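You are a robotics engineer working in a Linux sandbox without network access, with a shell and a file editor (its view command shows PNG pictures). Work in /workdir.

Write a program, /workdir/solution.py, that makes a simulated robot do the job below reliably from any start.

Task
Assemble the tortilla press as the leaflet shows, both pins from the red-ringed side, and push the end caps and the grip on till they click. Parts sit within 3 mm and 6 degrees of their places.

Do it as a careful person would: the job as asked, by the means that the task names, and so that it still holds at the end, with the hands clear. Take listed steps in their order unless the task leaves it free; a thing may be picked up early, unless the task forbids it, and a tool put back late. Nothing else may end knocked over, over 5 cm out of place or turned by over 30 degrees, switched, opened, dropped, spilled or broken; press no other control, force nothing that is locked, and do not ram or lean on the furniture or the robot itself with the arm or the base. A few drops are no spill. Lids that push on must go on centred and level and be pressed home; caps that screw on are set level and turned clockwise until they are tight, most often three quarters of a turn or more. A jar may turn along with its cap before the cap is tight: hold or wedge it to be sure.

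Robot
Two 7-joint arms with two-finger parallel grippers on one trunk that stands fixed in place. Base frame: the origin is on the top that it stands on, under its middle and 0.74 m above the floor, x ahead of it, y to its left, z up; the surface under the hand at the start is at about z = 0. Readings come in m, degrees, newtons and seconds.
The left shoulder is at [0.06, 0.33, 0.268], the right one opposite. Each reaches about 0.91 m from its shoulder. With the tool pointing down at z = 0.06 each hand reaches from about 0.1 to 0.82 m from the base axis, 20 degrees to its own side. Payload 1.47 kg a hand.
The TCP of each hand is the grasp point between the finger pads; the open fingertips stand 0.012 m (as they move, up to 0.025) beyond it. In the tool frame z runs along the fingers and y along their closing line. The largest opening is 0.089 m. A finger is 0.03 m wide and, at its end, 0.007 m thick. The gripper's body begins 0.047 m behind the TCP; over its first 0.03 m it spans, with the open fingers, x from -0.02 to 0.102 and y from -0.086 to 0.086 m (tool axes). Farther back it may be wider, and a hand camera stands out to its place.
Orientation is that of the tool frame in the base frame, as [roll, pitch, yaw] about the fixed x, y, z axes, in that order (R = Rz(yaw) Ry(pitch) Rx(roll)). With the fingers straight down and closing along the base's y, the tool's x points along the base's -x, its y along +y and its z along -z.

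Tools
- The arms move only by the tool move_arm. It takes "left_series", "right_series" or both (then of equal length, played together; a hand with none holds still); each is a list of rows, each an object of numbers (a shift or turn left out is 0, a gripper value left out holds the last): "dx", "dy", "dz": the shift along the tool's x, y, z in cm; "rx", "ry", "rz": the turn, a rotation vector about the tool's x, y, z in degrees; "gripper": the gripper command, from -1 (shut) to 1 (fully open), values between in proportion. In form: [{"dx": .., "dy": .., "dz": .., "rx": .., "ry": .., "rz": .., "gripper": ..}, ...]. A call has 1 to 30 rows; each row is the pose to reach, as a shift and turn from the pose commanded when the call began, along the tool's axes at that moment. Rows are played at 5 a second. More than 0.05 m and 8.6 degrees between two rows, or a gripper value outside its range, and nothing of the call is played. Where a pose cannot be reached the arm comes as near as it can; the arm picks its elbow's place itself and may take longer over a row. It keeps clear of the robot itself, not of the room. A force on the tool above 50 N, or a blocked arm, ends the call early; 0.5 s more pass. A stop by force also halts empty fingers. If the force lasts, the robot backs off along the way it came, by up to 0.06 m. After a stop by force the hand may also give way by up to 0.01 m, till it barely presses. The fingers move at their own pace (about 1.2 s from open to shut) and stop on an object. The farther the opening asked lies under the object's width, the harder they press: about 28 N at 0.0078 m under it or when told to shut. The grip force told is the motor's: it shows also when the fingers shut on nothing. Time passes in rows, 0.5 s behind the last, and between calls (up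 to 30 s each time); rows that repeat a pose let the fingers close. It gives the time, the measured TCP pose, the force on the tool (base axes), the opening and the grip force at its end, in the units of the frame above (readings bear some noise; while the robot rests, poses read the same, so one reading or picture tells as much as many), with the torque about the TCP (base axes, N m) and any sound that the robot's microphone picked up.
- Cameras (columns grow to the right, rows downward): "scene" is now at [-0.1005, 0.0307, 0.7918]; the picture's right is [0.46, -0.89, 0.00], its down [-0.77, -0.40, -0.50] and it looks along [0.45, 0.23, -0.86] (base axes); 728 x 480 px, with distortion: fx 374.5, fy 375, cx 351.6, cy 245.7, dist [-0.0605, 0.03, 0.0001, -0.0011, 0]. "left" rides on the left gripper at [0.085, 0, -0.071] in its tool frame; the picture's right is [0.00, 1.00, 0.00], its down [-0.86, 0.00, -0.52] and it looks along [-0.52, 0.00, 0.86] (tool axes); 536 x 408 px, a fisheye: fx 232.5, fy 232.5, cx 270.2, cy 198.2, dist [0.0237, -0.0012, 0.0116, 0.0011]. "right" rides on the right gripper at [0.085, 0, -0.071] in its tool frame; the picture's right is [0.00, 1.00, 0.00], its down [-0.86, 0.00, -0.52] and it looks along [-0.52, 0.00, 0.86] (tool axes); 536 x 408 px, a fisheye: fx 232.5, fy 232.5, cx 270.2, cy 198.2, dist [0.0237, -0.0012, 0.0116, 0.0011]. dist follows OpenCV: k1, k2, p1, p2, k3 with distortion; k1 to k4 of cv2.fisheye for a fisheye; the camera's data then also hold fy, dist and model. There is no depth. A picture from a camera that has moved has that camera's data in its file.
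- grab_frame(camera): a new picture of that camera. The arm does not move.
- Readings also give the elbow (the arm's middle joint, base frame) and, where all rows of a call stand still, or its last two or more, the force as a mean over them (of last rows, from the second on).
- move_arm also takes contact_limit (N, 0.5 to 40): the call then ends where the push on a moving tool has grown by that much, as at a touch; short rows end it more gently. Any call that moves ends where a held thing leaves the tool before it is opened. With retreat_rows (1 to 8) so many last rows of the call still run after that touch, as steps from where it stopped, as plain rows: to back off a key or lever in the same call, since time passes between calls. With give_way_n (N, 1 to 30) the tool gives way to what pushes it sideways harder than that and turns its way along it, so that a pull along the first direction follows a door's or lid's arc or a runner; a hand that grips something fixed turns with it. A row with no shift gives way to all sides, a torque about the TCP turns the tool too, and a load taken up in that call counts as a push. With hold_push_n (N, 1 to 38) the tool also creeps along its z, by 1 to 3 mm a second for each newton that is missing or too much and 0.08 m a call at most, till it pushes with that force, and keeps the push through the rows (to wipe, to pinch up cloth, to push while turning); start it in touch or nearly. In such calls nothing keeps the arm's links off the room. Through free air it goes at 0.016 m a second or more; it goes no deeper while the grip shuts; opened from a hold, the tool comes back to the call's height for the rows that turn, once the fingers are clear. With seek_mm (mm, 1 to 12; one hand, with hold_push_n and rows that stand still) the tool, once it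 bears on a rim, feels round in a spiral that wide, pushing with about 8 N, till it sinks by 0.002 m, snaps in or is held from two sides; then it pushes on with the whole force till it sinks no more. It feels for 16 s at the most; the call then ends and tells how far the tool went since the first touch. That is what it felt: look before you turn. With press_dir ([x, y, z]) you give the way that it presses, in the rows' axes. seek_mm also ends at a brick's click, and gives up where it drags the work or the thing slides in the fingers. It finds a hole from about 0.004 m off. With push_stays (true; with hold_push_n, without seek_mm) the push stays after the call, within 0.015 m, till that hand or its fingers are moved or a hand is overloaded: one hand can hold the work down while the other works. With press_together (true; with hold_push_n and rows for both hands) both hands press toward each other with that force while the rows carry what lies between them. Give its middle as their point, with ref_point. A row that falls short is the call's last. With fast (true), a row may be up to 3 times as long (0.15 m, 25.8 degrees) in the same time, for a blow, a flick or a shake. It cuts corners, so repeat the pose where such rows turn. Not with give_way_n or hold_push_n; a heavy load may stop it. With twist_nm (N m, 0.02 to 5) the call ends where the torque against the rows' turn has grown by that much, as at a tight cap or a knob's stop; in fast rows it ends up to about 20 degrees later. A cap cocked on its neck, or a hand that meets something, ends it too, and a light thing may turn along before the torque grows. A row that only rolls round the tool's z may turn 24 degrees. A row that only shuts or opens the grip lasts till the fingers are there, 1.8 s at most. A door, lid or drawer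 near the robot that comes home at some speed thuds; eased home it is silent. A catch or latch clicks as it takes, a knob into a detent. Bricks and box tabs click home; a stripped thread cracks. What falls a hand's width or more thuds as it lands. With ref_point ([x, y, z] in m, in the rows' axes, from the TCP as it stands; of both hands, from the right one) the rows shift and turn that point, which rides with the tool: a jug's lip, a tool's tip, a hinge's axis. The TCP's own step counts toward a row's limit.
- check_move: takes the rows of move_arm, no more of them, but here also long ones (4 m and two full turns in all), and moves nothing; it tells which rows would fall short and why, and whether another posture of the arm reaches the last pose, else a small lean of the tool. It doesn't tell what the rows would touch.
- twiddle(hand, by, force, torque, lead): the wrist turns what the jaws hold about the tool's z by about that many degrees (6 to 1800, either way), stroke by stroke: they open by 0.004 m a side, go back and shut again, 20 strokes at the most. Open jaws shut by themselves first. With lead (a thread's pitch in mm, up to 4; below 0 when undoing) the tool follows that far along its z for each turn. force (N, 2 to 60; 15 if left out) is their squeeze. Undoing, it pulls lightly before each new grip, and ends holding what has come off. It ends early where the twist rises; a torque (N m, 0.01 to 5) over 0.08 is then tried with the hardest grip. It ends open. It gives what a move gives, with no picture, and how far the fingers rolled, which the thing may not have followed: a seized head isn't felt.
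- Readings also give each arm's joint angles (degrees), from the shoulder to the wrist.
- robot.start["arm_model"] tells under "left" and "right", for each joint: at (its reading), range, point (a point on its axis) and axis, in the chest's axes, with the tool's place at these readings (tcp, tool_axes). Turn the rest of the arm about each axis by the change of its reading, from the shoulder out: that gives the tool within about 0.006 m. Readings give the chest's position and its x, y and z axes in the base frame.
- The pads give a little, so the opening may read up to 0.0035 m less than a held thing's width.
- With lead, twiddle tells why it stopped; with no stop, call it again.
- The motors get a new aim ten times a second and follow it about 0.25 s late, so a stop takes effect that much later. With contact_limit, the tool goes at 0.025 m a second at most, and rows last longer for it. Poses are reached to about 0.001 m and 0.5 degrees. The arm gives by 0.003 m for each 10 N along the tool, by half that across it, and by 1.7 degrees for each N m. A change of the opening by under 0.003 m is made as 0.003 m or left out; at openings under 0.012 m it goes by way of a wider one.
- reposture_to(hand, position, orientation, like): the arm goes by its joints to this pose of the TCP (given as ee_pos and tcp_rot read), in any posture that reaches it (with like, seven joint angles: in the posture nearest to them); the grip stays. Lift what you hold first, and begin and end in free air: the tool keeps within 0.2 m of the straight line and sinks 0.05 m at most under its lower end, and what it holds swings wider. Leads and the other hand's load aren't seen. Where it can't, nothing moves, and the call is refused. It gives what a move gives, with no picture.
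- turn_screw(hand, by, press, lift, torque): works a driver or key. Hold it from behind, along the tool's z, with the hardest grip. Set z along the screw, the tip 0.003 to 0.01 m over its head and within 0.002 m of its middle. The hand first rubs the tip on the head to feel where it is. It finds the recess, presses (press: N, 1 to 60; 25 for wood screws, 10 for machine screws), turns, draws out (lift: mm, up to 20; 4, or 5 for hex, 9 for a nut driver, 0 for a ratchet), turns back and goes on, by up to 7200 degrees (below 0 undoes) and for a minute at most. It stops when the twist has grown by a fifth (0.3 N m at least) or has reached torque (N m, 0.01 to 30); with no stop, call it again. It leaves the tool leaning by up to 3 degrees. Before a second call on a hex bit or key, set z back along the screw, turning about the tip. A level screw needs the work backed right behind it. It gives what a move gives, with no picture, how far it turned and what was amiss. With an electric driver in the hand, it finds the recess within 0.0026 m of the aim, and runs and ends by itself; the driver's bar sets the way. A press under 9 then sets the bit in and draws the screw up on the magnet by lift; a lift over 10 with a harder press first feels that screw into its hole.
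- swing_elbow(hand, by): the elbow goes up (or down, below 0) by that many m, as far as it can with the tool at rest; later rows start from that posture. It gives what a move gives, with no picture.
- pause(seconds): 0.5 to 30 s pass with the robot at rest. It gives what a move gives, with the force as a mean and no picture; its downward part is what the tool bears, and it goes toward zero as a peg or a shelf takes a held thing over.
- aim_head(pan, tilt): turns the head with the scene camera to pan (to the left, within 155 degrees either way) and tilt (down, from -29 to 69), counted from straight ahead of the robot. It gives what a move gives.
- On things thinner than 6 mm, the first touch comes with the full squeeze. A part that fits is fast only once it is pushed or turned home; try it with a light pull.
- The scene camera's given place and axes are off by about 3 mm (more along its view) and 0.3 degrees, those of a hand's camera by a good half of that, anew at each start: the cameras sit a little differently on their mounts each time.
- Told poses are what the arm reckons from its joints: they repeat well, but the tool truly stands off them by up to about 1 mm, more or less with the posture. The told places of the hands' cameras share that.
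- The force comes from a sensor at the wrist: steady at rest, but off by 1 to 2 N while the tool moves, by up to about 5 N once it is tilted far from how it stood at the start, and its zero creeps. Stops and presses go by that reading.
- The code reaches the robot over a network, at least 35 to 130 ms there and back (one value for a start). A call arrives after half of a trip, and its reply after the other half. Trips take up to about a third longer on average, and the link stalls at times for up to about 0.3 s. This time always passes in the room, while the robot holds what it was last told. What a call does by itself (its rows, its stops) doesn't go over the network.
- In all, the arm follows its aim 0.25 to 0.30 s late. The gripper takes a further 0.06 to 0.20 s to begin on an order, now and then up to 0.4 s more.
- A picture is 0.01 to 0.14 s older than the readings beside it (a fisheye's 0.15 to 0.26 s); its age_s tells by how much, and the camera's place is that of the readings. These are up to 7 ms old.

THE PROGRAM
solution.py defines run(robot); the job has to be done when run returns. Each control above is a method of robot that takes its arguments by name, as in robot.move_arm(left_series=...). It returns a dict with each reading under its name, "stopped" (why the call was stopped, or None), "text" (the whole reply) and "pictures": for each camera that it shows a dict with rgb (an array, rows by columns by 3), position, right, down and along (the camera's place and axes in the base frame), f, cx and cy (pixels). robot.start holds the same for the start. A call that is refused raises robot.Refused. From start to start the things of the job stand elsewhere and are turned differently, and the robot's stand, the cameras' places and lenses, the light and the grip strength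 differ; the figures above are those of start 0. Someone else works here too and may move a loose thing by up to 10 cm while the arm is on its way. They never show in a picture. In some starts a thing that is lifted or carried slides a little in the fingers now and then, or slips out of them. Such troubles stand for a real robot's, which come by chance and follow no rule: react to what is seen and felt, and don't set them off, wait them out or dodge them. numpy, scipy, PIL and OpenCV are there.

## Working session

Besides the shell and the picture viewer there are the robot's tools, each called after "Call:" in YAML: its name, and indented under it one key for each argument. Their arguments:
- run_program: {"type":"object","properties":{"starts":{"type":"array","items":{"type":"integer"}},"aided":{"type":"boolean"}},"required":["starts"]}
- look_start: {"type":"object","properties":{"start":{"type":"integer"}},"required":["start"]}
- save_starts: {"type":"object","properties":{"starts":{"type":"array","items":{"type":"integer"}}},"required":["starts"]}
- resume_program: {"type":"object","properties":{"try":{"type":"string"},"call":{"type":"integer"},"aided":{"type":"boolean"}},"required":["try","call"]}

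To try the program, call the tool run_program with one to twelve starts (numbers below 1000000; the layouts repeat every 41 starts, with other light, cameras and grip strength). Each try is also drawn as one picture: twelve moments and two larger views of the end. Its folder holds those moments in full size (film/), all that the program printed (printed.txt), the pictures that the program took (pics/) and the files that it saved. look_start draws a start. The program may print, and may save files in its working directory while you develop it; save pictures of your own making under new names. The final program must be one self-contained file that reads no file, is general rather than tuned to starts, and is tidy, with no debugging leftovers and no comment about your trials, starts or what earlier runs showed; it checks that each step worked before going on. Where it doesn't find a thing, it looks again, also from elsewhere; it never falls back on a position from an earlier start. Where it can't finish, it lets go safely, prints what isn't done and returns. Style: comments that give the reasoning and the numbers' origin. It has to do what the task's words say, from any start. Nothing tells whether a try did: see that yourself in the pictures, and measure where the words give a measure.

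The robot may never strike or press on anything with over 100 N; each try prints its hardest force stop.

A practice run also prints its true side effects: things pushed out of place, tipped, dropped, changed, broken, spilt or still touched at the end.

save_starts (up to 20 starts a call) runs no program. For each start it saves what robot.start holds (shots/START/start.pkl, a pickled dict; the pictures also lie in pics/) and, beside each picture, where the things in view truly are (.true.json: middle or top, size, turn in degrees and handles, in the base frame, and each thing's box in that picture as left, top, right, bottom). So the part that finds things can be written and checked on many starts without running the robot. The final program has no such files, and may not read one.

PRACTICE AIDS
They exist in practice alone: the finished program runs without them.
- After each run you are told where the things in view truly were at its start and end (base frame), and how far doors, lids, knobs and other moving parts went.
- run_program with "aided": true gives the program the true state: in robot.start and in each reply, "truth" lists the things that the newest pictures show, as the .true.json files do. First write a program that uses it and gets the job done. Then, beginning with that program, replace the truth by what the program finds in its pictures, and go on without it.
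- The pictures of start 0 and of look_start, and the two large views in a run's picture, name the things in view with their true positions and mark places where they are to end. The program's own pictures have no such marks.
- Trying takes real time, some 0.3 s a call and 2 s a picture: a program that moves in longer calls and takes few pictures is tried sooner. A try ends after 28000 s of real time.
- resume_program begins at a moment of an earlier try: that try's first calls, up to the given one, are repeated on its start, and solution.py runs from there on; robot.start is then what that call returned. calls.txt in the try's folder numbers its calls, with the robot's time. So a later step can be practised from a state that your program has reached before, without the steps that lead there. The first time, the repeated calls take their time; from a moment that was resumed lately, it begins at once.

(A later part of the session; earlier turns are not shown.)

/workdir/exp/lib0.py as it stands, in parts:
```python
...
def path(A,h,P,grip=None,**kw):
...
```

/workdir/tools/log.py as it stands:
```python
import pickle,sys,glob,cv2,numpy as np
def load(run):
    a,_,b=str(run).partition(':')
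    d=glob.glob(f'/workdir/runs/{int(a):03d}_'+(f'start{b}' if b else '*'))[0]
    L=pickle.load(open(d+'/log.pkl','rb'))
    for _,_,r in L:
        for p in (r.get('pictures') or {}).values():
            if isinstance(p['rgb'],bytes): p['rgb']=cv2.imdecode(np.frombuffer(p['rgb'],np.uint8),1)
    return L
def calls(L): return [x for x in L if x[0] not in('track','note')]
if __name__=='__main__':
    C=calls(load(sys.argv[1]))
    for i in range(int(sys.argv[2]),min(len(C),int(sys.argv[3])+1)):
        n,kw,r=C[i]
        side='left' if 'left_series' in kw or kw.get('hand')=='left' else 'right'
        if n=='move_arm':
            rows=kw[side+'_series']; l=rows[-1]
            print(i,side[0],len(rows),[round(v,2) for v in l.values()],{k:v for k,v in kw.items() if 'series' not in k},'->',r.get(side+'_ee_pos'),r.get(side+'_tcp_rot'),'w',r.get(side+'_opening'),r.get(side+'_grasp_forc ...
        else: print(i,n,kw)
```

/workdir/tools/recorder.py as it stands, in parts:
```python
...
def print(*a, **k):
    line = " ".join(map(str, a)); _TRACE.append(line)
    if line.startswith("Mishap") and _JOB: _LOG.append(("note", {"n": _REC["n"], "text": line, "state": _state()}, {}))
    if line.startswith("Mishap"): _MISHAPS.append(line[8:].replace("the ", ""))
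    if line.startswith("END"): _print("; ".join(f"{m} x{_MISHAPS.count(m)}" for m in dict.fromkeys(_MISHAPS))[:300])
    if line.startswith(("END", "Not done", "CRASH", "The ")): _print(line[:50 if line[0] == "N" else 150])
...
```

Call:
run_program:
  starts: [3,4,11,12,13,14,15,17]
  aided: true

```text
start 3: the program ran to its end; ended at 443 s after 240 calls; force stops 0; side effects: none; picture: runs/019_start3/film.png
truly, at the start (base frame, m): tortilla press base middle [0.308, -0.265, 0.036], turned -91.0 degrees; press liner middle [0.306, -0.454, 0.011], turned 180.0 degrees; pressing plate middle [0.245, -0.045, 0.013], turned 78.0 degrees; press lever middle [0.244, 0.103, 0.008], turned -82.0 degrees; press pin middle [0.321, -0.622, 0.02], turned 12.0 degrees; press pin middle [0.379, -0.61, 0.02], turned -168.0 degrees; lever grip middle [0.387, 0.162, 0.011], turned -98.0 degrees; end cap middle [0.171, -0.605, 0.01], turned -88.0 degrees; end cap middle [0.112, -0.623, 0.01], turned -107.0 degrees; stove front left knob middle [0.086, -0.985, 0.117], turned to 180.0 degrees (shut 180.0, open 0.0); leaflet middle [0.566, -0.113, 0.133], turned -90.0 degrees; pin rest middle [0.349, -0.61, 0.011], turned -78.0 degrees
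truly, at the end (base frame, m): tortilla press base middle [0.353, -0.107, 0.036], turned -90.0 degrees; press liner middle [0.352, -0.124, 0.035], turned -90.0 degrees; pressing plate middle [0.333, -0.108, 0.041], turned -90.0 degrees; press lever middle [0.354, -0.106, 0.062], turned -90.0 degrees; press pin middle [0.468, -0.108, 0.062], turned 0.0 degrees; press pin middle [0.238, -0.108, 0.038], turned 180.0 degrees; lever grip middle [0.255, -0.106, 0.062], turned -90.0 degrees; end cap middle [0.238, -0.074, 0.038], turned 180.0 degrees; end cap middle [0.468, -0.075, 0.062], turned 180.0 degrees; leaflet middle [0.573, -0.117, 0.133], turned -90.0 degrees
truly, parts that move: stove front left knob turns from 180 (shut) to 0 (open) degrees: 180 at the start, 180 to 180 on the way, 180 at the end

END calls=240 t=442.5 cpu=39

start 4: the program ran to its end; ended at 551 s after 358 calls; force stops 0; side effects: none; picture: runs/019_start4/film.png
truly, at the start (base frame, m): tortilla press base middle [0.269, 0.233, 0.036], turned -88.0 degrees; press liner middle [0.289, 0.04, 0.011], turned -180.0 degrees; pressing plate middle [0.235, 0.46, 0.013], turned -79.0 degrees; press lever middle [0.331, 0.606, 0.008], turned -95.0 degrees; press pin middle [0.326, -0.155, 0.02], turned 3.0 degrees; press pin middle [0.384, -0.152, 0.02], turned -177.0 degrees; lever grip middle [0.292, 0.709, 0.011], turned -107.0 degrees; end cap middle [0.294, -0.083, 0.01], turned -111.0 degrees; end cap middle [0.23, -0.15, 0.01], turned -91.0 degrees; leaflet middle [0.555, 0.183, 0.133], turned -88.0 degrees; pin rest middle [0.355, -0.147, 0.011], turned -87.0 degrees
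truly, at the end (base frame, m): tortilla press base middle [0.27, 0.156, 0.036], turned -59.0 degrees; press liner middle [0.278, 0.143, 0.035], turned -58.0 degrees; pressing plate middle [0.252, 0.147, 0.041], turned -58.0 degrees; press lever middle [0.372, 0.53, 0.006], turned 177.0 degrees; press pin middle [0.325, -0.155, 0.02], turned 2.0 degrees; press pin middle [0.172, 0.095, 0.038], turned -149.0 degrees; lever grip middle [0.292, 0.709, 0.011], turned -107.0 degrees; end cap middle [0.155, 0.124, 0.038], turned -149.0 degrees; end cap middle [0.23, -0.15, 0.01], turned -91.0 degrees; pin rest middle [0.354, -0.147, 0.011], turned -87.0 degrees; leaflet middle [0.555, 0.183, 0.133], turned -88.0 degrees
truly, parts that move: stove front left knob turns from 180 (shut) to 0 (open) degrees: 180 at the start, 180 to 180 on the way, 180 at the end
Not done: lay in the lever, pin the lever, cap the
lever slipped out of fingers x1; fingers didn't close on lever x7
END calls=358 t=551.2 cpu=71

start 11: the program ran to its end; ended at 576 s after 363 calls; force stops 0; side effects: none; picture: runs/019_start11/film.png
truly, at the start (base frame, m): tortilla press base middle [0.285, 0.25, 0.036], turned -90.0 degrees; press liner middle [0.303, 0.054, 0.011], turned 174.0 degrees; pressing plate middle [0.323, 0.455, 0.013], turned 89.0 degrees; press lever middle [0.222, 0.586, 0.008], turned -84.0 degrees; press pin middle [0.388, -0.133, 0.02], turned -3.0 degrees; press pin middle [0.447, -0.136, 0.02], turned 177.0 degrees; lever grip middle [0.197, 0.661, 0.011], turned -95.0 degrees; end cap middle [0.21, -0.09, 0.01], turned -64.0 degrees; end cap middle [0.114, -0.063, 0.01], turned -69.0 degrees; leaflet middle [0.556, 0.321, 0.133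], turned -94.0 degrees; pin rest middle [0.418, -0.128, 0.011], turned -93.0 degrees
truly, at the end (base frame, m): tortilla press base middle [0.289, 0.128, 0.036], turned -78.0 degrees; press liner middle [0.292, 0.112, 0.035], turned -78.0 degrees; pressing plate middle [0.27, 0.123, 0.041], turned -78.0 degrees; press lever middle [0.288, 0.135, 0.062], turned -81.0 degrees; press pin middle [0.177, 0.102, 0.038], turned 12.0 degrees; press pin middle [0.404, 0.137, 0.062], turned -163.0 degrees; lever grip middle [0.197, 0.661, 0.011], turned -95.0 degrees; end cap middle [0.17, 0.135, 0.038], turned -168.0 degrees; end cap middle [0.32, 0.223, 0.01], turned 161.0 degrees; leaflet middle [0.556, 0.321, 0.133], turned -94.0 degrees; pin rest middle [0.418, -0.128, 0.011], turned -93.0 degrees
truly, parts that move: stove front left knob turns from 180 (shut) to 0 (open) degrees: 180 at the start, 180 to 180 on the way, 180 at the end
Not done: cap the lever's pin, click the lever's c
base wasn't where it had been x1; lever stopped above its seat x1; cap didn't stay on press x2; no hand can take cap to its place x6
END calls=363 t=576.3 cpu=63

start 12: the program ran to its end; ended at 446 s after 244 calls; force stops 0; side effects: none; picture: runs/019_start12/film.png
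truly, at the start (base frame, m): tortilla press base middle [0.31, -0.214, 0.036], turned -91.0 degrees; press liner middle [0.326, -0.413, 0.011], turned -178.0 degrees; pressing plate middle [0.208, 0.007, 0.013], turned 180.0 degrees; press lever middle [0.448, 0.115, 0.008], turned -104.0 degrees; press pin middle [0.329, -0.596, 0.02], turned -25.0 degrees; press pin middle [0.383, -0.62, 0.02], turned 156.0 degrees; lever grip middle [0.215, 0.174, 0.011], turned -87.0 degrees; end cap middle [0.131, -0.414, 0.01], turned -81.0 degrees; end cap middle [0.245, -0.538, 0.01], turned -75.0 degrees; stove front left knob middle [0.136, -0.935, 0.117], turned to 180.0 degrees (shut 180.0, open 0.0); leaflet middle [0.561, -0.291, 0.133], turned -93.0 degrees
truly, at the end (base frame, m): tortilla press base middle [0.316, -0.176, 0.036], turned -104.0 degrees; press liner middle [0.312, -0.192, 0.035], turned -104.0 degrees; pressing plate middle [0.297, -0.171, 0.041], turned -105.0 degrees; press lever middle [0.318, -0.175, 0.062], turned -105.0 degrees; press pin middle [0.427, -0.206, 0.062], turned -15.0 degrees; press pin middle [0.205, -0.148, 0.038], turned 166.0 degrees; lever grip middle [0.222, -0.149, 0.062], turned -105.0 degrees; end cap middle [0.436, -0.173, 0.062], turned 165.0 degrees; end cap middle [0.213, -0.115, 0.038], turned 165.0 degrees; leaflet middle [0.561, -0.291, 0.133], turned -93.0 degrees
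truly, parts that move: stove front left knob turns from 180 (shut) to 0 (open) degrees: 180 at the start, 180 to 180 on the way, 180 at the end

END calls=244 t=445.9 cpu=49

start 13: the program ran to its end; ended at 443 s after 255 calls; force stops 0; side effects: none; picture: runs/019_start13/film.png
truly, at the start (base frame, m): tortilla press base middle [0.265, 0.237, 0.036], turned -88.0 degrees; press liner middle [0.289, 0.04, 0.011], turned -180.0 degrees; pressing plate middle [0.269, 0.479, 0.013], turned -92.0 degrees; press lever middle [0.16, 0.608, 0.008], turned -93.0 degrees; press pin middle [0.35, -0.151, 0.02], turned 18.0 degrees; press pin middle [0.406, -0.133, 0.02], turned -162.0 degrees; lever grip middle [0.355, 0.61, 0.011], turned -98.0 degrees; end cap middle [0.196, -0.089, 0.01], turned -69.0 degrees; end cap middle [0.088, -0.088, 0.01], turned -123.0 degrees; leaflet middle [0.549, 0.261, 0.133], turned -93.0 degrees; pin rest middle [0.376, -0.136, 0.011], turned -72.0 degrees
truly, at the end (base frame, m): tortilla press base middle [0.268, 0.16, 0.036], turned -60.0 degrees; press liner middle [0.275, 0.147, 0.035], turned -60.0 degrees; pressing plate middle [0.251, 0.15, 0.041], turned -60.0 degrees; press lever middle [0.269, 0.161, 0.062], turned -60.0 degrees; press pin middle [0.368, 0.217, 0.062], turned 30.0 degrees; press pin middle [0.169, 0.102, 0.038], turned -150.0 degrees; lever grip middle [0.184, 0.11, 0.062], turned -60.0 degrees; end cap middle [0.152, 0.131, 0.038], turned -150.0 degrees; end cap middle [0.351, 0.246, 0.062], turned -150.0 degrees; leaflet middle [0.549, 0.261, 0.133], turned -93.0 degrees; pin rest middle [0.375, -0.136, 0.011], turned -72.0 degrees
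truly, parts that move: stove front left knob turns from 180 (shut) to 0 (open) degrees: 180 at the start, 180 to 180 on the way, 180 at the end
plate slipped out of fingers x1
END calls=255 t=443.1 cpu=41

start 14: the program ran to its end; ended at 387 s after 228 calls; force stops 0; side effects: none; picture: runs/019_start14/film.png
truly, at the start (base frame, m): tortilla press base middle [0.315, -0.271, 0.036], turned -90.0 degrees; press liner middle [0.386, -0.465, 0.011], turned 178.0 degrees; pressing plate middle [0.211, -0.06, 0.013], turned -76.0 degrees; press lever middle [0.385, 0.106, 0.008], turned -97.0 degrees; press pin middle [0.437, -0.648, 0.02], turned 11.0 degrees; press pin middle [0.494, -0.636, 0.02], turned -169.0 degrees; lever grip middle [0.491, 0.168, 0.011], turned -105.0 degrees; end cap middle [0.189, -0.508, 0.01], turned -62.0 degrees; end cap middle [0.329, -0.595, 0.01], turned -125.0 degrees; pin rest middle [0.464, -0.636, 0.011], turned -79.0 degrees; leaflet middle [0.641, -0.259, 0.133], turned -100.0 degrees
truly, at the end (base frame, m): tortilla press base middle [0.357, -0.12, 0.036], turned -87.0 degrees; press liner middle [0.358, -0.137, 0.035], turned -86.0 degrees; pressing plate middle [0.337, -0.122, 0.041], turned -87.0 degrees; press lever middle [0.359, -0.12, 0.062], turned -86.0 degrees; press pin middle [0.242, -0.128, 0.039], turned 4.0 degrees; press pin middle [0.472, -0.114, 0.062], turned -175.0 degrees; lever grip middle [0.26, -0.126, 0.062], turned -86.0 degrees; end cap middle [0.47, -0.08, 0.062], turned -172.0 degrees; end cap middle [0.24, -0.094, 0.039], turned 4.0 degrees; leaflet middle [0.641, -0.259, 0.133], turned -100.0 degrees
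truly, parts that move: stove front left knob turns from 180 (shut) to 0 (open) degrees: 180 at the start, 180 to 180 on the way, 180 at the end

END calls=228 t=387.2 cpu=38

start 15: the program ran to its end; ended at 374 s after 211 calls; force stops 0; side effects: none; picture: runs/019_start15/film.png
truly, at the start (base frame, m): tortilla press base middle [0.391, -0.154, 0.036], turned -82.0 degrees; press liner middle [0.389, -0.36, 0.011], turned -180.0 degrees; pressing plate middle [0.439, 0.071, 0.013], turned 0.0 degrees; press lever middle [0.407, 0.217, 0.008], turned -94.0 degrees; press pin middle [0.5, -0.523, 0.02], turned -5.0 degrees; press pin middle [0.559, -0.528, 0.02], turned 175.0 degrees; lever grip middle [0.357, 0.298, 0.011], turned -65.0 degrees; end cap middle [0.259, -0.376, 0.01], turned -96.0 degrees; end cap middle [0.217, -0.52, 0.01], turned -95.0 degrees; leaflet middle [0.661, -0.228, 0.133], turned -86.0 degrees; pin rest middle [0.53, -0.519, 0.011], turned -95.0 degrees
truly, at the end (base frame, m): tortilla press base middle [0.395, -0.153, 0.036], turned -82.0 degrees; press liner middle [0.397, -0.169, 0.035], turned -82.0 degrees; pressing plate middle [0.375, -0.156, 0.041], turned -83.0 degrees; press lever middle [0.397, -0.153, 0.062], turned -82.0 degrees; press pin middle [0.509, -0.139, 0.062], turned 5.0 degrees; press pin middle [0.281, -0.17, 0.039], turned -172.0 degrees; lever grip middle [0.299, -0.166, 0.062], turned -82.0 degrees; end cap middle [0.505, -0.105, 0.062], turned -2.0 degrees; end cap middle [0.277, -0.137, 0.039], turned -173.0 degrees; leaflet middle [0.661, -0.228, 0.133], turned -86.0 degrees; pin rest middle [0.53, -0.519, 0.011], turned -95.0 degrees
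truly, parts that move: stove front left knob turns from 180 (shut) to 0 (open) degrees: 180 at the start, 180 to 180 on the way, 180 at the end

END calls=211 t=374.1 cpu=39

start 17: the program ran to its end; ended at 1353 s after 754 calls; force stops 0; side effects: none; picture: runs/019_start17/film.png
truly, at the start (base frame, m): tortilla press base middle [0.354, -0.136, 0.036], turned -43.0 degrees; press liner middle [0.479, -0.301, 0.011], turned -124.0 degrees; pressing plate middle [0.207, 0.014, 0.013], turned 138.0 degrees; press lever middle [0.153, 0.142, 0.008], turned -40.0 degrees; press pin middle [0.683, -0.379, 0.02], turned 27.0 degrees; press pin middle [0.735, -0.352, 0.02], turned -153.0 degrees; lever grip middle [0.039, 0.141, 0.011], turned -31.0 degrees; end cap middle [0.529, -0.456, 0.01], turned -27.0 degrees; end cap middle [0.599, -0.494, 0.01], turned -41.0 degrees; leaflet middle [0.602, 0.034, 0.133], turned -48.0 degrees; pin rest middle [0.706, -0.359, 0.011], turned -63.0 degrees
truly, at the end (base frame, m): tortilla press base middle [0.354, -0.136, 0.036], turned -43.0 degrees; press liner middle [0.365, -0.147, 0.035], turned -43.0 degrees; pressing plate middle [0.34, -0.15, 0.041], turned -43.0 degrees; press lever middle [0.355, -0.135, 0.062], turned -43.0 degrees; press pin middle [0.439, -0.057, 0.062], turned -128.0 degrees; lever grip middle [0.039, 0.141, 0.011], turned -31.0 degrees; end cap middle [0.252, -0.198, 0.038], turned -134.0 degrees; end cap middle [0.397, 0.004, 0.01], turned 18.0 degrees; leaflet middle [0.607, 0.039, 0.133], turned -50.0 degrees
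truly, parts that move: stove front left knob turns from 180 (shut) to 0 (open) degrees: 180 at the start, 180 to 180 on the way, 180 at the end
Not done: cap the lever's pin, click the lever's c
cap didn't stay on press x1; cap couldn't be taken up x7
END calls=754 t=1352.9 cpu=111
```

```bash
cd /workdir && grep -n "Mishap" runs/019_start11/trace.txt | head; awk '/lay_in|present lever/{f=1} f' runs/019_start11/trace.txt | sed -n '1,110p' | cut -c1-170
```

```text
13:Mishap: the base wasn't where it had been
160:Mishap: the lever stopped above its seat
209:Mishap: the cap didn't stay on the press
240:Mishap: the cap didn't stay on the press
250:Mishap: no hand can take the cap to its place
259:Mishap: no hand can take the cap to its place
268:Mishap: no hand can take the cap to its place
277:Mishap: no hand can take the cap to its place
286:Mishap: no hand can take the cap to its place
295:Mishap: no hand can take the cap to its place
```

```bash
cd /workdir && sed -n '6,16p;125,252p' runs/019_start11/trace.txt | cut -c1-150
```

```text
   #16 t=33.0 l lim=6 F=[-0.1, 0.0, 0.2] w=0.0395 
#19 t=36.6 present left
   #21 track liner held True 0.87/0.89 n=150 d=(0.6 0.9 -3.1 | 0.0 -1.1 -0.0)
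   #21 track base False 0.08/0.17/0.17/0.18 n=105 d=(0.0 0.0 0.0 | 0.0 0.0 0.0)
#21 t=40.5 find base
   #21 search base MISSING
   #23 search base(251.9 204.7 0.0 | 0.0 0.0 -91.8)
Mishap: the base wasn't where it had been
#25 t=45.5 recover 
#25 t=45.5 inspect base
   #27 search base(251.7 204.4 0.0 | 0.0 0.0 -91.7)
   seated cap True (0.5 0.1 -0.0 | 0.0 0.0 -0.1)
#157 t=261.8 click_cap pin cap
   #159 track base True 0.76/0.57 n=114 d=(0.1 0.4 -0.0 | 0.0 0.0 -0.2)
   #159 track pin True 0.99/0.99 n=38 d=(0.1 0.2 -0.1 | 0.0 0.0 -0.0)
   #159 track cap True 1.00/1.00 n=30 d=(-0.2 0.4 -0.1 | 0.0 0.0 0.0)
   #160 t=268.9 r lim=4 F=[-0.1, -0.6, 0.1] w=0.0888 
   #161 t=274.5 r lim=None F=[-0.4, -1.2, 3.5] w=0.0812 heard=snap
#167 t=280.4 pick lever left lean 0 at (334.4 596.7 8.0 | 0.0 0.0 -84.1)
   #169 track lever True 0.91/0.91 n=171 d=(-1.7 1.6 0.0 | 0.0 0.0 0.3)
   #170 t=288.5 l lim=6 F=[-0.1, -0.3, 0.1] w=0.0255 
#173 t=292.1 present left
   #176 track lever held True 0.50/0.60 n=108 d=(-0.6 -1.7 -4.4 | -1.0 0.0 0.1)
   #176 track base True 0.75/0.64 n=184 d=(-0.5 0.8 -0.1 | 0.0 0.0 0.3)
   #177 t=299.3 l lim=5 F=[-0.3, -0.2, -0.8] w=0.012 
   #178 track lever held True 0.63/0.64 n=109 d=(0.0 -0.1 -0.2 | -0.1 0.0 -0.0)
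   #178 track base True 0.69/0.53 n=156 d=(-0.1 -0.2 -0.1 | 0.0 0.0 -0.0)
   #179 t=300.8 l lim=5 F=[-0.1, -0.3, -0.9] w=0.012 
   #180 t=302.4 l lim=4 F=[-0.4, 0.0, -0.6] w=0.012 TOUCH
   lowered to 11.2
   #181 t=304.0 l lim=10 F=[0.1, -0.3, -1.0] w=0.012 
   #182 track lever held True 0.61/0.61 n=109 d=(-0.0 -0.0 -0.1 | -0.1 0.0 -0.0)
   #182 track base True 0.68/0.51 n=181 d=(0.0 -0.1 -0.2 | 0.0 0.0 -0.0)
   #183 t=305.5 l lim=5 F=[0.1, -0.3, -1.2] w=0.012 
   #184 t=307.0 l lim=4 F=[-0.1, -0.3, -0.9] w=0.012 TOUCH
   lowered to 11.8
   #185 t=308.4 l lim=10 F=[-0.2, -0.2, -0.8] w=0.012 
   #186 track lever held True 0.61/0.62 n=110 d=(0.0 -0.0 -0.2 | -0.0 0.0 0.0)
   #186 track base True 0.73/0.57 n=174 d=(0.2 0.0 -0.1 | 0.0 0.0 0.0)
   #187 t=310.0 l lim=5 F=[0.0, -0.2, -0.9] w=0.012 
   #188 track lever held True 0.64/0.66 n=112 d=(0.0 -0.1 -0.2 | -0.0 0.0 -0.0)
   #188 track base True 0.71/0.56 n=146 d=(-0.3 -0.2 -0.1 | 0.0 0.0 0.1)
   #189 t=311.6 l lim=5 F=[-0.1, -0.4, -1.0] w=0.012 
   #190 t=313.1 l lim=4 F=[-0.2, -0.4, -1.1] w=0.012 TOUCH
   lowered to 12.6
   #191 t=314.6 l lim=10 F=[-0.2, -0.2, -1.2] w=0.012 
Mishap: the lever stopped above its seat
#193 t=315.6 recover 
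#194 t=317.5 present left
   #196 track lever held True 0.61/0.62 n=109 d=(-0.2 -0.1 0.0 | 0.2 -0.0 0.1)
   #196 track base True 0.74/0.59 n=169 d=(0.1 0.0 -0.1 | 0.0 0.0 -0.1)
   #197 t=320.2 l lim=5 F=[0.0, -0.2, -0.9] w=0.012 
   #198 track lever held True 0.66/0.66 n=110 d=(0.0 -0.0 -0.0 | 0.1 -0.0 -0.0)
   #198 track base True 0.71/0.56 n=171 d=(-0.0 0.1 -0.0 | 0.0 0.0 -0.0)
   #199 t=321.7 l lim=5 F=[-0.2, 0.1, -0.9] w=0.012 
   #200 t=324.6 l lim=4 F=[-0.4, -0.1, -0.1] w=0.012 TOUCH
   lowered to -3.0
   #203 track base True 0.73/0.58 n=226 d=(0.1 -0.2 -0.1 | 0.0 0.0 -0.0)
   #203 track lever True 0.66/0.67 n=170 d=(0.0 0.6 -0.2 | 0.0 0.0 -0.0)
   seated lever True (0.0 0.6 -0.2 | 0.0 0.0 -0.0)
   seated lever True (0.0 0.6 -0.2 | 0.0 0.0 -0.0)
#205 t=328.6 pick pin left lean 0 at (446.4 -157.9 19.5 | 0.0 0.0 -92.6)
   #208 track pin True 0.92/0.92 n=36 d=(-3.3 0.0 0.0 | 0.0 0.0 0.3)
   #209 t=337.4 l lim=6 F=[-0.1, -0.3, -0.1] w=0.0333 
#212 t=341.0 present left
   #214 track pin held True 0.61/0.71/0.71/0.53/0.36 n=41 d=(1.1 0.3 -0.6 | -0.0 0.8 -0.6)
   #214 track base True 0.79/0.79 n=146 d=(-0.5 -0.6 -0.0 | 0.0 0.0 -0.1)
   #215 t=346.4 l lim=5 F=[0.0, -0.4, 0.0] w=0.0193 
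   #216 track pin held True 0.73/0.82 n=47 d=(1.1 0.0 -1.0 | -0.0 0.3 -0.3)
   #216 track base True 0.74/0.69 n=120 d=(0.0 0.2 -0.0 | 0.0 0.0 0.0)
   #217 t=347.8 l lim=5 F=[0.1, -0.4, -0.2] w=0.0193 
   #218 t=352.2 l lim=5 F=[1.5, -1.6, -0.3] w=0.0193 
   short by -0.3
   #221 track base True 0.66/0.39 n=231 d=(-0.1 0.0 -0.0 | 0.0 0.0 -0.0)
   #221 track pin True 0.87/0.86 n=31 d=(-1.4 0.2 -0.2 | 0.0 0.0 -0.4)
   seated pin True (-1.4 0.2 -0.2 | 0.0 0.0 -0.4)
   leaflet moved (-1.7 -17.3 0.0 | 0.0 0.0 0.6)
   seated pin True (-1.4 0.2 -0.2 | 0.0 0.0 -0.4)
#223 t=356.3 pick cap left lean 12 at (117.0 -71.4 10.0 | 0.0 0.0 -69.3)
   #226 track cap True 0.96/0.96 n=40 d=(0.7 0.5 0.0 | 0.0 0.0 0.4)
   #227 t=368.8 l lim=6 F=[-0.1, -0.3, 0.1] w=0.0328 
#230 t=372.2 present left
   #232 track cap held True 0.61/0.81/0.82/0.82/1.00 n=26 d=(-0.2 -0.0 3.0 | -0.0 -14.4 -0.0)
   #232 track base True 0.72/0.73 n=131 d=(1.0 -0.7 -0.0 | 0.0 0.0 -0.0)
   #233 t=378.7 l lim=5 F=[-0.2, -0.2, 0.1] w=0.0207 
   #234 track cap held True 1.00/1.00 n=12 d=(0.0 0.0 -0.0 | 0.0 0.0 0.0)
   #234 track base True 0.78/0.78 n=80 d=(-0.1 0.4 0.2 | 0.0 0.0 0.1)
   #235 t=380.1 l lim=5 F=[-0.1, -0.2, 0.0] w=0.0207 
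   #236 t=382.1 l lim=5 F=[-1.2, 2.5, 1.2] w=0.0207 
   short by 0.6
   #237 track pin False 0.37/0.50 n=72 d=(0.0 0.0 0.0 | 0.0 0.0 0.0)
   #240 track base True 0.78/0.77 n=111 d=(0.6 -0.4 -0.1 | 0.0 0.0 -0.0)
   #240 track cap False 0.02/0.02 n=25 d=(0.0 0.0 0.0 | 0.0 0.0 0.0)
#240 t=385.1 find cap
   #240 search cap(290.2 231.4 10.0 | 0.0 0.0 -58.6)
Mishap: the cap didn't stay on the press
   leaflet moved (-50.0 0.1 0.0 | 0.0 0.0 0.1)
#242 t=386.6 recover 
   seated pin True (-1.4 0.2 -0.2 | 0.0 0.0 -0.4)
#242 t=386.6 inspect cap
   #244 search cap MISSING
#244 t=391.7 find cap
   #246 search cap(283.2 234.3 10.0 | 0.0 0.0 -89.6)
   #248 search cap MISSING
#248 t=396.4 find cap
   #250 search cap(282.2 234.2 10.0 | 0.0 0.0 -90.1)
   #252 search cap MISSING
#252 t=400.9 find cap
   #254 search cap(281.5 252.1 10.0 | 0.0 0.0 90.4)
#254 t=403.2 pick cap right lean 0 at (281.5 252.1 10.0 | 0.0 0.0 90.4)
   #257 track cap True 0.79/0.79 n=38 d=(0.1 -2.2 0.0 | 0.0 0.0 -0.1)
   #258 t=415.8 r lim=6 F=[0.0, -1.2, -0.1] w=0.0339 
#261 t=419.4 present right
   #263 track cap held True 0.86/0.94 n=23 d=(-0.7 0.0 -0.8 | 0.0 0.3 0.0)
   #263 track base True 0.80/0.79 n=209 d=(-0.0 0.4 0.1 | 0.0 0.0 0.1)
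   #264 t=427.6 r lim=5 F=[-0.1, -1.2, 0.0] w=0.0196 
   #265 track cap held True 0.94/0.96 n=20 d=(-0.1 0.0 -0.1 | 0.0 0.0 0.0)
   #265 track base True 0.80/0.80 n=165 d=(-0.2 -0.0 0.1 | 0.0 0.0 -0.2)
   #266 t=429.1 r lim=5 F=[0.0, -1.2, 0.1] w=0.0196 
   #267 t=431.1 r lim=5 F=[-0.2, 1.7, -0.1] w=0.0196 
   short by 1.7
   #268 track pin False 0.46/0.46 n=34 d=(0.0 0.0 0.0 | 0.0 0.0 0.0)
   #271 track base True 0.79/0.79 n=208 d=(-0.1 -0.1 0.0 | 0.0 0.0 0.1)
   #271 track cap False 0.03/0.02 n=29 d=(0.0 0.0 0.0 | 0.0 0.0 0.0)
#271 t=433.9 find cap
   #271 search cap(317.3 214.0 10.0 | 0.0 0.0 -114.5)
Mishap: the cap didn't stay on the press
   leaflet moved (48.9 3.4 0.0 | 0.0 0.0 1.3)
#273 t=435.6 recover 
   seated pin True (-1.4 0.2 -0.2 | 0.0 0.0 -0.4)
#273 t=435.6 inspect cap
   #276 search cap(317.6 214.1 10.0 | 0.0 0.0 -109.2)
   hole -0.021023035
   hole 0.01453501
   hole 0.20110601
   hole -0.029904366
Mishap: no hand can take the cap to its place
#286 t=455.7 recover 
   seated pin True (-1.4 0.2 -0.2 | 0.0 0.0 -0.4)
```

```bash
cd /workdir && export OMP_NUM_THREADS=1 OPENBLAS_NUM_THREADS=1; python3 tools/log.py 19:11 178 200 | cut -c1-330; cat tools/show.py; python3 - <<'EOF'
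import sys; sys.path.insert(0,'/workdir/tools')
from log import *
C=calls(load('19:11'))
for i in (176,178,182,186,188,196,198,203,226,232,234,237,240,257,263,265,268):
    t=C[i][2].get('truth'); t=t.get('things') if isinstance(t,dict) else t
    print(i,[(x['name'][-5:],np.round(np.array(x['centre'])*1000,1).tolist(),x.get('yaw') or x.get('turn')) for x in t if any(k in x['name'] for k in (('lever',) if i<210 else ('cap','press pin'))) and x['centre'][1]<0.3 and x['centre'][0]>0.25 or i==226 and 'cap' in x['name']])
print(t[0])
EOF
```

```text
178 grab_frame {'camera': 'left'}
179 l 3 [-0.06, 0.05, -0.07, 0.18, 0.26, -0.0] {'contact_limit': 5} -> [0.3241, 0.1342, 0.1097] [-180.0, -1.3, 12.5] w 0.012 28.2 F [-0.1, -0.3, -0.9] 300.8   
180 l 10 [-0.05, 0.0, 2.8, 0.0, 0.0, 0.0] {'contact_limit': 4} -> [0.3241, 0.1348, 0.0961] [-180.0, -1.4, 12.5] w 0.012 27.7 F [-0.4, 0.0, -0.6] 302.4 stopped in row 5 (left hand): the force on the tool changed   
181 l 5 [0.2, -0.02, -1.32, 0.0, -0.3, 0.02] {'contact_limit': 10} -> [0.3267, 0.1355, 0.1092] [179.9, -0.9, 12.5] w 0.012 27.7 F [0.1, -0.3, -1.0] 304.0   
182 grab_frame {'camera': 'left'}
183 l 3 [-0.2, -0.07, -0.04, 0.17, 0.24, -0.95] {'contact_limit': 5} -> [0.3244, 0.1355, 0.1098] [-179.6, -0.8, 13.5] w 0.012 28.1 F [0.1, -0.3, -1.2] 305.5   
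184 l 10 [-0.06, 0.0, 2.8, 0.0, 0.0, 0.0] {'contact_limit': 4} -> [0.3235, 0.1359, 0.0975] [-179.6, -0.8, 13.5] w 0.012 27.9 F [-0.1, -0.3, -0.9] 307.0 stopped in row 5 (left hand): the force on the tool changed   
185 l 4 [0.2, 0.05, -1.17, -0.4, 0.36, 0.04] {'contact_limit': 10} -> [0.3257, 0.1352, 0.1089] [-179.9, -1.4, 13.5] w 0.012 28.3 F [-0.2, -0.2, -0.8] 308.4   
186 grab_frame {'camera': 'left'}
187 l 3 [-0.12, 0.04, -0.02, -0.03, -0.28, 2.04] {'contact_limit': 5} -> [0.3248, 0.1352, 0.1093] [-180.0, -1.0, 11.4] w 0.012 28.0 F [0.0, -0.2, -0.9] 310.0   
188 grab_frame {'camera': 'left'}
189 l 3 [-0.02, 0.05, -0.04, 0.14, 0.19, -0.11] {'contact_limit': 5} -> [0.325, 0.1342, 0.1099] [-179.9, -1.5, 11.4] w 0.012 27.9 F [-0.1, -0.4, -1.0] 311.6   
190 l 10 [-0.06, 0.0, 2.8, 0.0, 0.0, 0.0] {'contact_limit': 4} -> [0.3245, 0.1342, 0.0974] [-179.9, -1.5, 11.4] w 0.012 27.9 F [-0.2, -0.4, -1.1] 313.1 stopped in row 5 (left hand): the force on the tool changed   
191 l 4 [0.15, -0.04, -1.18, -0.1, -0.3, -0.14] {'contact_limit': 10} -> [0.3261, 0.1345, 0.1094] [-180.0, -1.1, 11.9] w 0.012 28.3 F [-0.2, -0.2, -1.2] 314.6   
192 aim_head {'pan': 24.983063029138776, 'tilt': 55}
193 grab_frame {'camera': 'scene'}
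194 l 2 [0.02, -0.0, -1.08, 0.0, 0.0, 0.0] {} -> [0.3254, 0.1352, 0.1199] [180.0, -1.0, 11.9] w 0.012 27.7 F [0.0, -0.2, -1.2] 317.5   
195 l 2 [-0.01, -0.06, 0.37, 0.02, -0.0, -1.0] {} -> [0.3257, 0.1352, 0.1168] [-180.0, -1.1, 12.9] w 0.012 28.2 F [-0.1, -0.2, -0.8] 318.6   
196 grab_frame {'camera': 'left'}
197 l 4 [-0.09, -0.02, 0.73, 0.11, -0.15, 0.53] {'contact_limit': 5} -> [0.3252, 0.1355, 0.1092] [179.9, -1.2, 12.4] w 0.012 28.0 F [0.0, -0.2, -0.9] 320.2   
198 grab_frame {'camera': 'left'}
199 l 3 [-0.02, 0.02, -0.02, 0.19, -0.31, 0.03] {'contact_limit': 5} -> [0.3254, 0.1354, 0.1089] [-179.7, -0.7, 12.4] w 0.012 27.6 F [-0.2, 0.1, -0.9] 321.7   
200 l 10 [-0.05, 0.0, 2.8, 0.0, 0.0, 0.0] {'contact_limit': 4} -> [0.3246, 0.1354, 0.083] [-179.7, -0.5, 12.4] w 0.012 28.3 F [-0.4, -0.1, -0.1] 324.6 stopped in row 10 (left hand): the force on the tool changed  
"""show.py RUN[:start] focusname zoom n n ... : overlay of the tracked things at these calls"""
import sys,glob; sys.path.insert(0,'/workdir/tools')
from log import *
for f in sorted(glob.glob('/workdir/src/*.py')): exec(open(f).read())
SH={k.name:k.shape for k in (BASES,LINERS,PLATES,LEVERS,PINS,CAPS,GRIPS)}
def panel(L,n,focus,half,size=420,draw=True,at=None):
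    C=calls(L); data=list(C[n][2]['pictures'].values())[-1]
    tr=[x[1] for x in L if x[0]=='track' and x[1]['n']==n]
    pic=Picture(data,tr[0]['frame'] if tr else None)
    f=[t for t in tr if t['name']==focus]
    c=pic.project(apply(f[-1]['after'],at if at is not None else (SH[focus].low+SH[focus].high)/2)) if f else np.array([pic.width/2,pic.height/2])
    if not f: half=max(half,204)
    z=size/(2*half); M=np.array([[z,0,-z*(c[0]-half)],[0,z,-z*(c[1]-half)]])
    im=cv2.warpAffine(pic.rgb,M,(size,size),flags=cv2.INTER_CUBIC)
    for t in tr if draw else []:
        e=Edges(pic,SH[t['name']],t['after'],2)
        for u in e.pixels@M[:,:2].T+M[:,2]: cv2.circle(im,(int(round(u[0])),int(round(u[1]))),1,(0,255,0) if t['name']==focus else (0,160,255),-1)
    cv2.putText(im,str(n),(5,18),0,0.6,(255,255,0),2)
    return im
if __name__=='__main__':
    L=load(sys.argv[1]); ims=[panel(L,int(n.strip('r')),sys.argv[2],float(sys.argv[3]),draw='r' not in n) for n in sys.argv[4:]]
    while len(ims)%3 and len(ims)>3: ims.append(0*ims[0])
    cv2.imwrite('/tmp/show.png',np.vstack([np.hstack(ims[i:i+3]) for i in range(0,len(ims),3)])[...,::-1])
176 [('lever', [288.0, 127.0, 93.0], -78.0)]
178 [('lever', [291.0, 128.0, 88.0], -78.0)]
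182 [('lever', [293.0, 128.0, 89.0], -77.0)]
186 [('lever', [292.0, 127.0, 88.0], -77.0)]
188 [('lever', [291.0, 128.0, 88.0], -79.0)]
196 [('lever', [292.0, 127.0, 96.0], -77.0)]
198 [('lever', [291.0, 128.0, 88.0], -78.0)]
203 [('lever', [291.0, 128.0, 62.0], -78.0)]
226 [('s pin', [401.0, 151.0, 62.0], -167.0), ('d cap', [170.0, 135.0, 38.0], -168.0), ('d cap', [114.0, -63.0, 10.0], -69.0)]
232 [('s pin', [401.0, 151.0, 62.0], -167.0), ('d cap', [390.0, 207.0, 95.0], -109.0)]
234 [('s pin', [401.0, 151.0, 62.0], -167.0), ('d cap', [389.0, 206.0, 61.0], -84.0)]
237 [('s pin', [404.0, 141.0, 62.0], -167.0), ('d cap', [394.0, 186.0, 62.0], -84.0)]
240 [('s pin', [404.0, 141.0, 62.0], -162.0), ('d cap', [284.0, 243.0, 9.0], 134.0)]
257 [('s pin', [404.0, 141.0, 62.0], -164.0), ('d cap', [284.0, 243.0, 9.0], 134.0)]
263 [('s pin', [404.0, 141.0, 62.0], -164.0), ('d cap', [389.0, 205.0, 93.0], -34.0)]
265 [('s pin', [404.0, 141.0, 62.0], -164.0), ('d cap', [390.0, 205.0, 61.0], -34.0)]
268 [('s pin', [404.0, 137.0, 62.0], -163.0), ('d cap', [394.0, 184.0, 61.0], -33.0)]
{'name': 'tortilla press base', 'centre': [0.289, 0.128, 0.036], 'size': [0.176, 0.251, 0.072], 'yaw': -78.0, 'tilt': 0, 'foot_top_z': [0.0, 0.072]}
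```

```bash
cd /workdir && export OMP_NUM_THREADS=1 OPENBLAS_NUM_THREADS=1; python3 tools/log.py 19:11 226 236 | cut -c1-200; python3 tools/show.py 19:11 cap 70 226 232r 234r 237r 257 265r
```

```text
226 grab_frame {'camera': 'left'}
227 l 12 [1.12, -0.04, 4.81, -0.1, -0.03, -0.28] {'contact_limit': 6} -> [0.1121, -0.058, 0.0306] [-179.9, 12.1, -69.1] w 0.0328 0.0 F [-0.1, -0.3, 0.1] 368.8   
228 l 1 [0.0, 0.0, 0.0, 0.0, 0.0, 0.0, -1.0] {} -> [0.1123, -0.0583, 0.0306] [-179.9, 12.1, -69.1] w 0.0207 27.9 F [-0.1, -0.4, 0.3] 370.0   
229 l 1 [0.0, 0.0, 0.0, 0.0, 0.0, 0.0] {} -> [0.1123, -0.0583, 0.0306] [-179.9, 12.1, -69.1] w 0.0207 27.8 F [-0.2, -0.2, 0.4] 370.8   
230 l 4 [-0.94, 0.0, -4.4, 0.0, 0.0, 0.0] {} -> [0.1127, -0.0583, 0.0755] [-179.9, 12.1, -69.1] w 0.0207 27.8 F [0.0, 0.0, 0.1] 372.2   
231 l 14 [-15.68, -35.46, -0.74, 1.81, 0.0, 8.5] {} -> [0.389, 0.2107, 0.115] [-179.9, 12.0, -77.6] w 0.0207 27.9 F [-0.2, -0.3, 0.0] 375.6   
232 grab_frame {'camera': 'left'}
233 l 10 [1.22, 0.13, 3.19, -0.12, -14.48, 0.01] {'contact_limit': 5} -> [0.3886, 0.2055, 0.0815] [179.9, 26.5, -77.6] w 0.0207 27.7 F [-0.2, -0.2, 0.1] 378.7   
234 grab_frame {'camera': 'left'}
235 l 3 [-0.02, -0.02, 0.02, 0.06, -0.04, -0.13] {'contact_limit': 5} -> [0.3887, 0.2054, 0.0817] [179.9, 26.5, -77.6] w 0.0207 28.1 F [-0.1, -0.2, 0.0] 380.1   
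236 l 7 [1.97, 0.0, -0.98, 0.0, 0.0, 0.0] {'contact_limit': 5} -> [0.3935, 0.1844, 0.0819] [179.8, 26.6, -77.6] w 0.0207 28.4 F [-1.2, 2.5, 1.2] 382.1   
```

View /tmp/show.png

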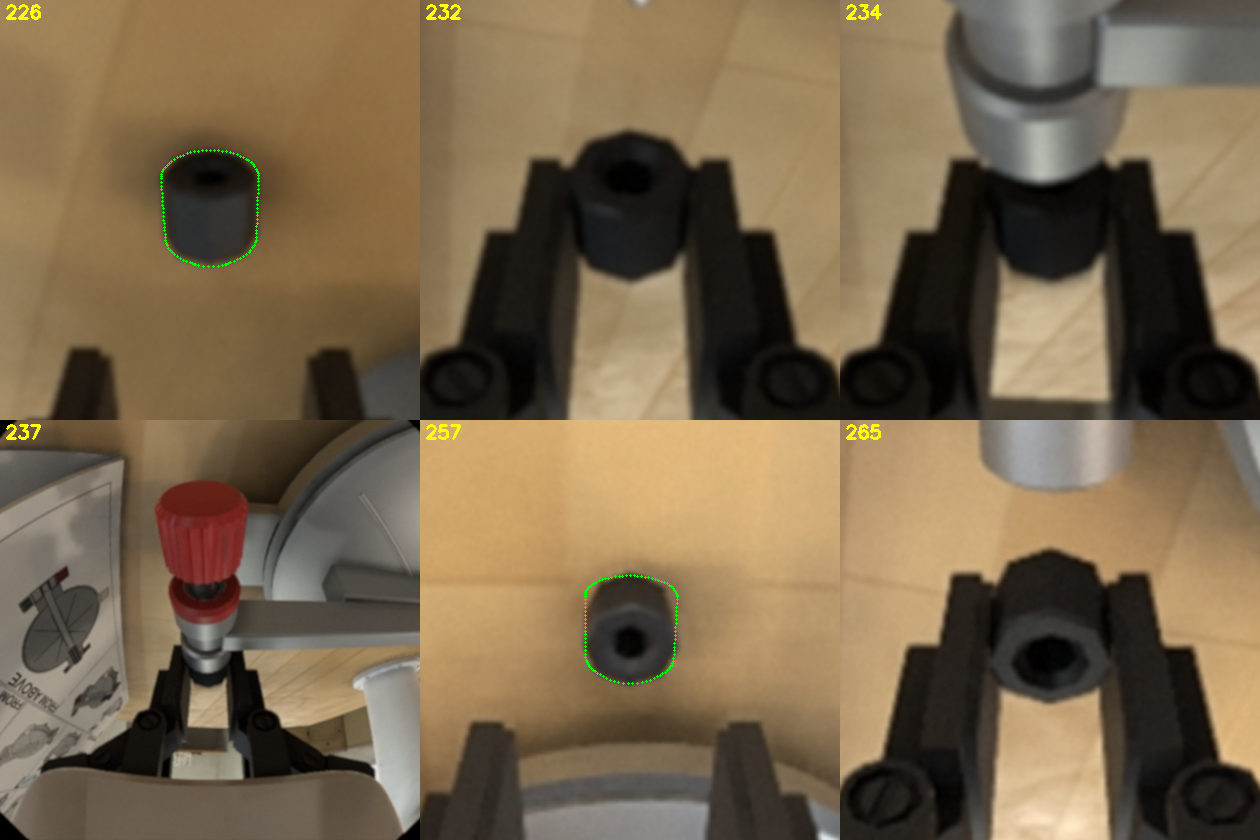

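```bash
cd /workdir && n=$(grep -n "Mishap" runs/019_start17/trace.txt | head -1 | cut -d: -f1); sed -n "$((n-34)),$((n+45))p" runs/019_start17/trace.txt | cut -c1-130; echo ======; n=$(grep -n "Mishap" runs/019_start4/trace.txt | head -1 | cut -d: -f1); sed -n "$((n-8)),$((n+14))p" runs/019_start4/trace.txt | cut -c1-130
```

```text
   seated lever True (-0.4 1.2 -0.1 | 0.0 0.0 0.2)
#154 t=267.3 pick pin right lean 12 at (745.0 -371.2 19.5 | 0.0 0.0 -62.5)
   #156 track pin True 0.95/0.95 n=39 d=(-0.7 -0.3 0.0 | 0.0 0.0 0.1)
   #157 t=275.7 r lim=6 F=[-0.1, 0.1, 0.3] w=0.0332 
#160 t=279.2 present right
   #162 track pin held True 0.84/0.85 n=47 d=(0.0 0.3 -0.1 | 0.0 0.0 -0.4)
   #162 track base True 0.80/0.81 n=112 d=(-1.0 -0.3 0.0 | 0.0 0.0 -0.1)
   #163 t=285.1 r lim=5 F=[0.3, 0.1, 0.2] w=0.0191 
   #164 track pin held True 0.78/0.79 n=46 d=(0.1 0.1 -0.1 | -0.0 0.0 -0.1)
   #164 track base True 0.75/0.75 n=118 d=(0.6 0.6 0.2 | 0.0 0.0 0.1)
   #165 t=286.5 r lim=5 F=[0.2, 0.2, 0.2] w=0.0191 
   #166 t=290.9 r lim=5 F=[3.0, -1.1, -0.3] w=0.0191 
   short by 0.3
   #169 track base True 0.63/0.63 n=205 d=(0.0 -0.4 -0.0 | 0.0 0.0 0.0)
   #169 track pin True 0.87/0.89 n=30 d=(-1.5 0.0 -0.2 | 0.0 0.0 -0.5)
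   seated pin True (-1.5 0.0 -0.2 | 0.0 0.0 -0.5)
   seated pin True (-1.5 0.0 -0.2 | 0.0 0.0 -0.5)
#171 t=294.9 pick cap right lean 0 at (606.3 -498.6 10.0 | 0.0 0.0 -41.2)
   #173 track cap True 1.00/1.00 n=38 d=(-1.0 -0.6 0.0 | 0.0 0.0 0.3)
   #174 t=305.1 r lim=6 F=[0.2, 0.2, 0.0] w=0.0328 
#177 t=308.5 present right
   #179 track cap held True 0.98/0.99 n=24 d=(-0.2 -0.0 0.0 | 0.0 0.0 -0.0)
   #179 track base True 0.79/0.79 n=199 d=(0.6 -0.6 0.1 | 0.0 0.0 0.0)
   #180 t=315.6 r lim=5 F=[0.1, 0.5, 0.1] w=0.0208 
   #181 track cap held True 0.98/0.99 n=20 d=(-0.1 -0.0 -0.1 | -0.0 0.0 -0.0)
   #181 track base True 0.74/0.74 n=163 d=(-0.3 0.6 0.1 | 0.0 0.0 -0.1)
   #182 t=317.1 r lim=5 F=[0.1, 0.1, 0.3] w=0.0208 
   #183 t=319.1 r lim=5 F=[-3.0, 1.6, -0.1] w=0.0208 
   short by 1.8
   #184 track pin False 0.53/0.54 n=58 d=(0.0 0.0 0.0 | 0.0 0.0 0.0)
   #187 track base True 0.73/0.73 n=211 d=(0.7 -0.6 0.2 | 0.0 0.0 -0.0)
   #187 track cap False 0.13/0.44 n=24 d=(0.0 0.0 0.0 | 0.0 0.0 0.0)
#187 t=321.9 find cap
   #187 search cap(401.0 -5.2 10.0 | 0.0 0.0 -65.9)
Mishap: the cap didn't stay on the press
#189 t=323.4 recover 
   seated pin True (-1.5 0.0 -0.2 | 0.0 0.0 -0.5)
#189 t=323.4 inspect cap
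   #191 search cap(394.2 11.5 10.0 | 0.0 0.0 110.0)
   hole 0.068665564
   hole 0.012131035
   hole 0.14919919
   hole 0.14801604
#199 t=339.0 pick cap left lean 0 at (387.2 -0.5 10.0 | 0.0 0.0 -160.5)
   #203 track cap False 0.54/0.58 n=36 d=(0.0 0.0 0.0 | 0.0 0.0 0.0)
#203 t=349.8 find cap
   #203 search cap(399.7 -2.4 10.0 | 0.0 0.0 -66.5)
#203 t=349.8 inspect cap
   swing {'hand': 'left', 'by': 0.2} [-78.5, 17.6, 125.2, 139.4, -18.4, 52.3, 104.7]
   #206 unwind left [-79.1, -25.0, 121.8, 126.0, 30.7, 44.8, 131.9] [56.4, -10.2, -11.2, 139.7, -2.7, 50.4, 92.1]
   #208 search cap(394.5 12.5 10.0 | 0.0 0.0 111.8)
   hole 0.051695645
   hole -0.08857334
   hole 0.15643293
   hole 0.2981184
#218 t=374.4 pick cap left lean 0 at (407.0 6.7 10.0 | 0.0 0.0 20.3)
   #221 track cap False 0.53/0.58 n=36 d=(0.0 0.0 0.0 | 0.0 0.0 0.0)
#221 t=380.6 find cap
   #221 search cap(399.9 -1.8 10.0 | 0.0 0.0 -67.1)
#221 t=380.6 inspect cap
   #224 search cap(394.0 11.7 10.0 | 0.0 0.0 112.0)
   hole 0.08922845
   hole -0.026210546
   hole 0.12560779
   hole 0.1996662
#232 t=399.1 pick cap right lean 0 at (407.0 6.3 10.0 | 0.0 0.0 21.2)
   #234 track cap False 0.58/0.60 n=36 d=(0.0 0.0 0.0 | 0.0 0.0 0.0)
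#234 t=404.1 find cap
   #234 search cap(400.2 -3.2 10.0 | 0.0 0.0 -66.3)
#234 t=404.1 inspect cap
   #236 search cap(394.8 12.1 10.0 | 0.0 0.0 110.1)
   hole 0.0824005
   hole -0.01257205
   hole 0.09145689
   hole 0.15636009
#244 t=420.7 pick cap left lean 0 at (406.5 6.1 10.0 | 0.0 0.0 19.6)
   #247 track cap False 0.49/0.55 n=36 d=(0.0 0.0 0.0 | 0.0 0.0 0.0)
#247 t=427.3 find cap
   #247 search cap(399.6 -1.8 10.0 | 0.0 0.0 -66.7)
#247 t=427.3 inspect cap
======
   #144 track cap True 1.00/1.00 n=29 d=(-0.2 0.6 -0.2 | 0.0 0.0 0.0)
   #145 t=251.4 r lim=4 F=[-0.6, 0.1, 0.4] w=0.0888 
   #146 t=257.0 r lim=None F=[-0.9, -0.6, 3.5] w=0.0816 heard=snap
#152 t=262.4 pick lever left lean 0 at (444.9 596.9 8.0 | 0.0 0.0 -95.4)
   #154 track lever True 0.94/0.94 n=171 d=(0.9 -0.1 0.0 | 0.0 0.0 -0.1)
   #155 t=268.5 l lim=6 F=[-0.6, -0.1, 0.4] w=0.0264 
#158 t=272.1 present left
   #160 t=275.6 l lim=None F=[-0.2, 0.0, 0.4] w=0.0 LEFT
Mishap: the lever slipped out of the fingers
#162 t=276.7 recover 
#164 t=280.6 inspect lever
   #166 search lever(488.2 541.1 8.0 | 0.0 0.0 -91.0)
   #168 search lever MISSING
#168 t=284.7 find lever
   #170 search lever(488.8 538.1 8.0 | 0.0 0.0 -91.7)
   #172 search lever MISSING
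#172 t=289.1 find lever
   #174 search lever(489.0 538.0 8.0 | 0.0 0.0 -91.7)
#174 t=291.0 pick lever left lean 0 at (489.0 538.0 8.0 | 0.0 0.0 -91.7)
   #176 track lever True 0.52/0.52 n=170 d=(-0.1 -1.1 0.0 | 0.0 0.0 0.3)
   #177 t=296.7 l lim=6 F=[-0.5, -0.2, 0.2] w=0.0256 
Mishap: the fingers didn't close on the lever
#181 t=300.1 recover 
```

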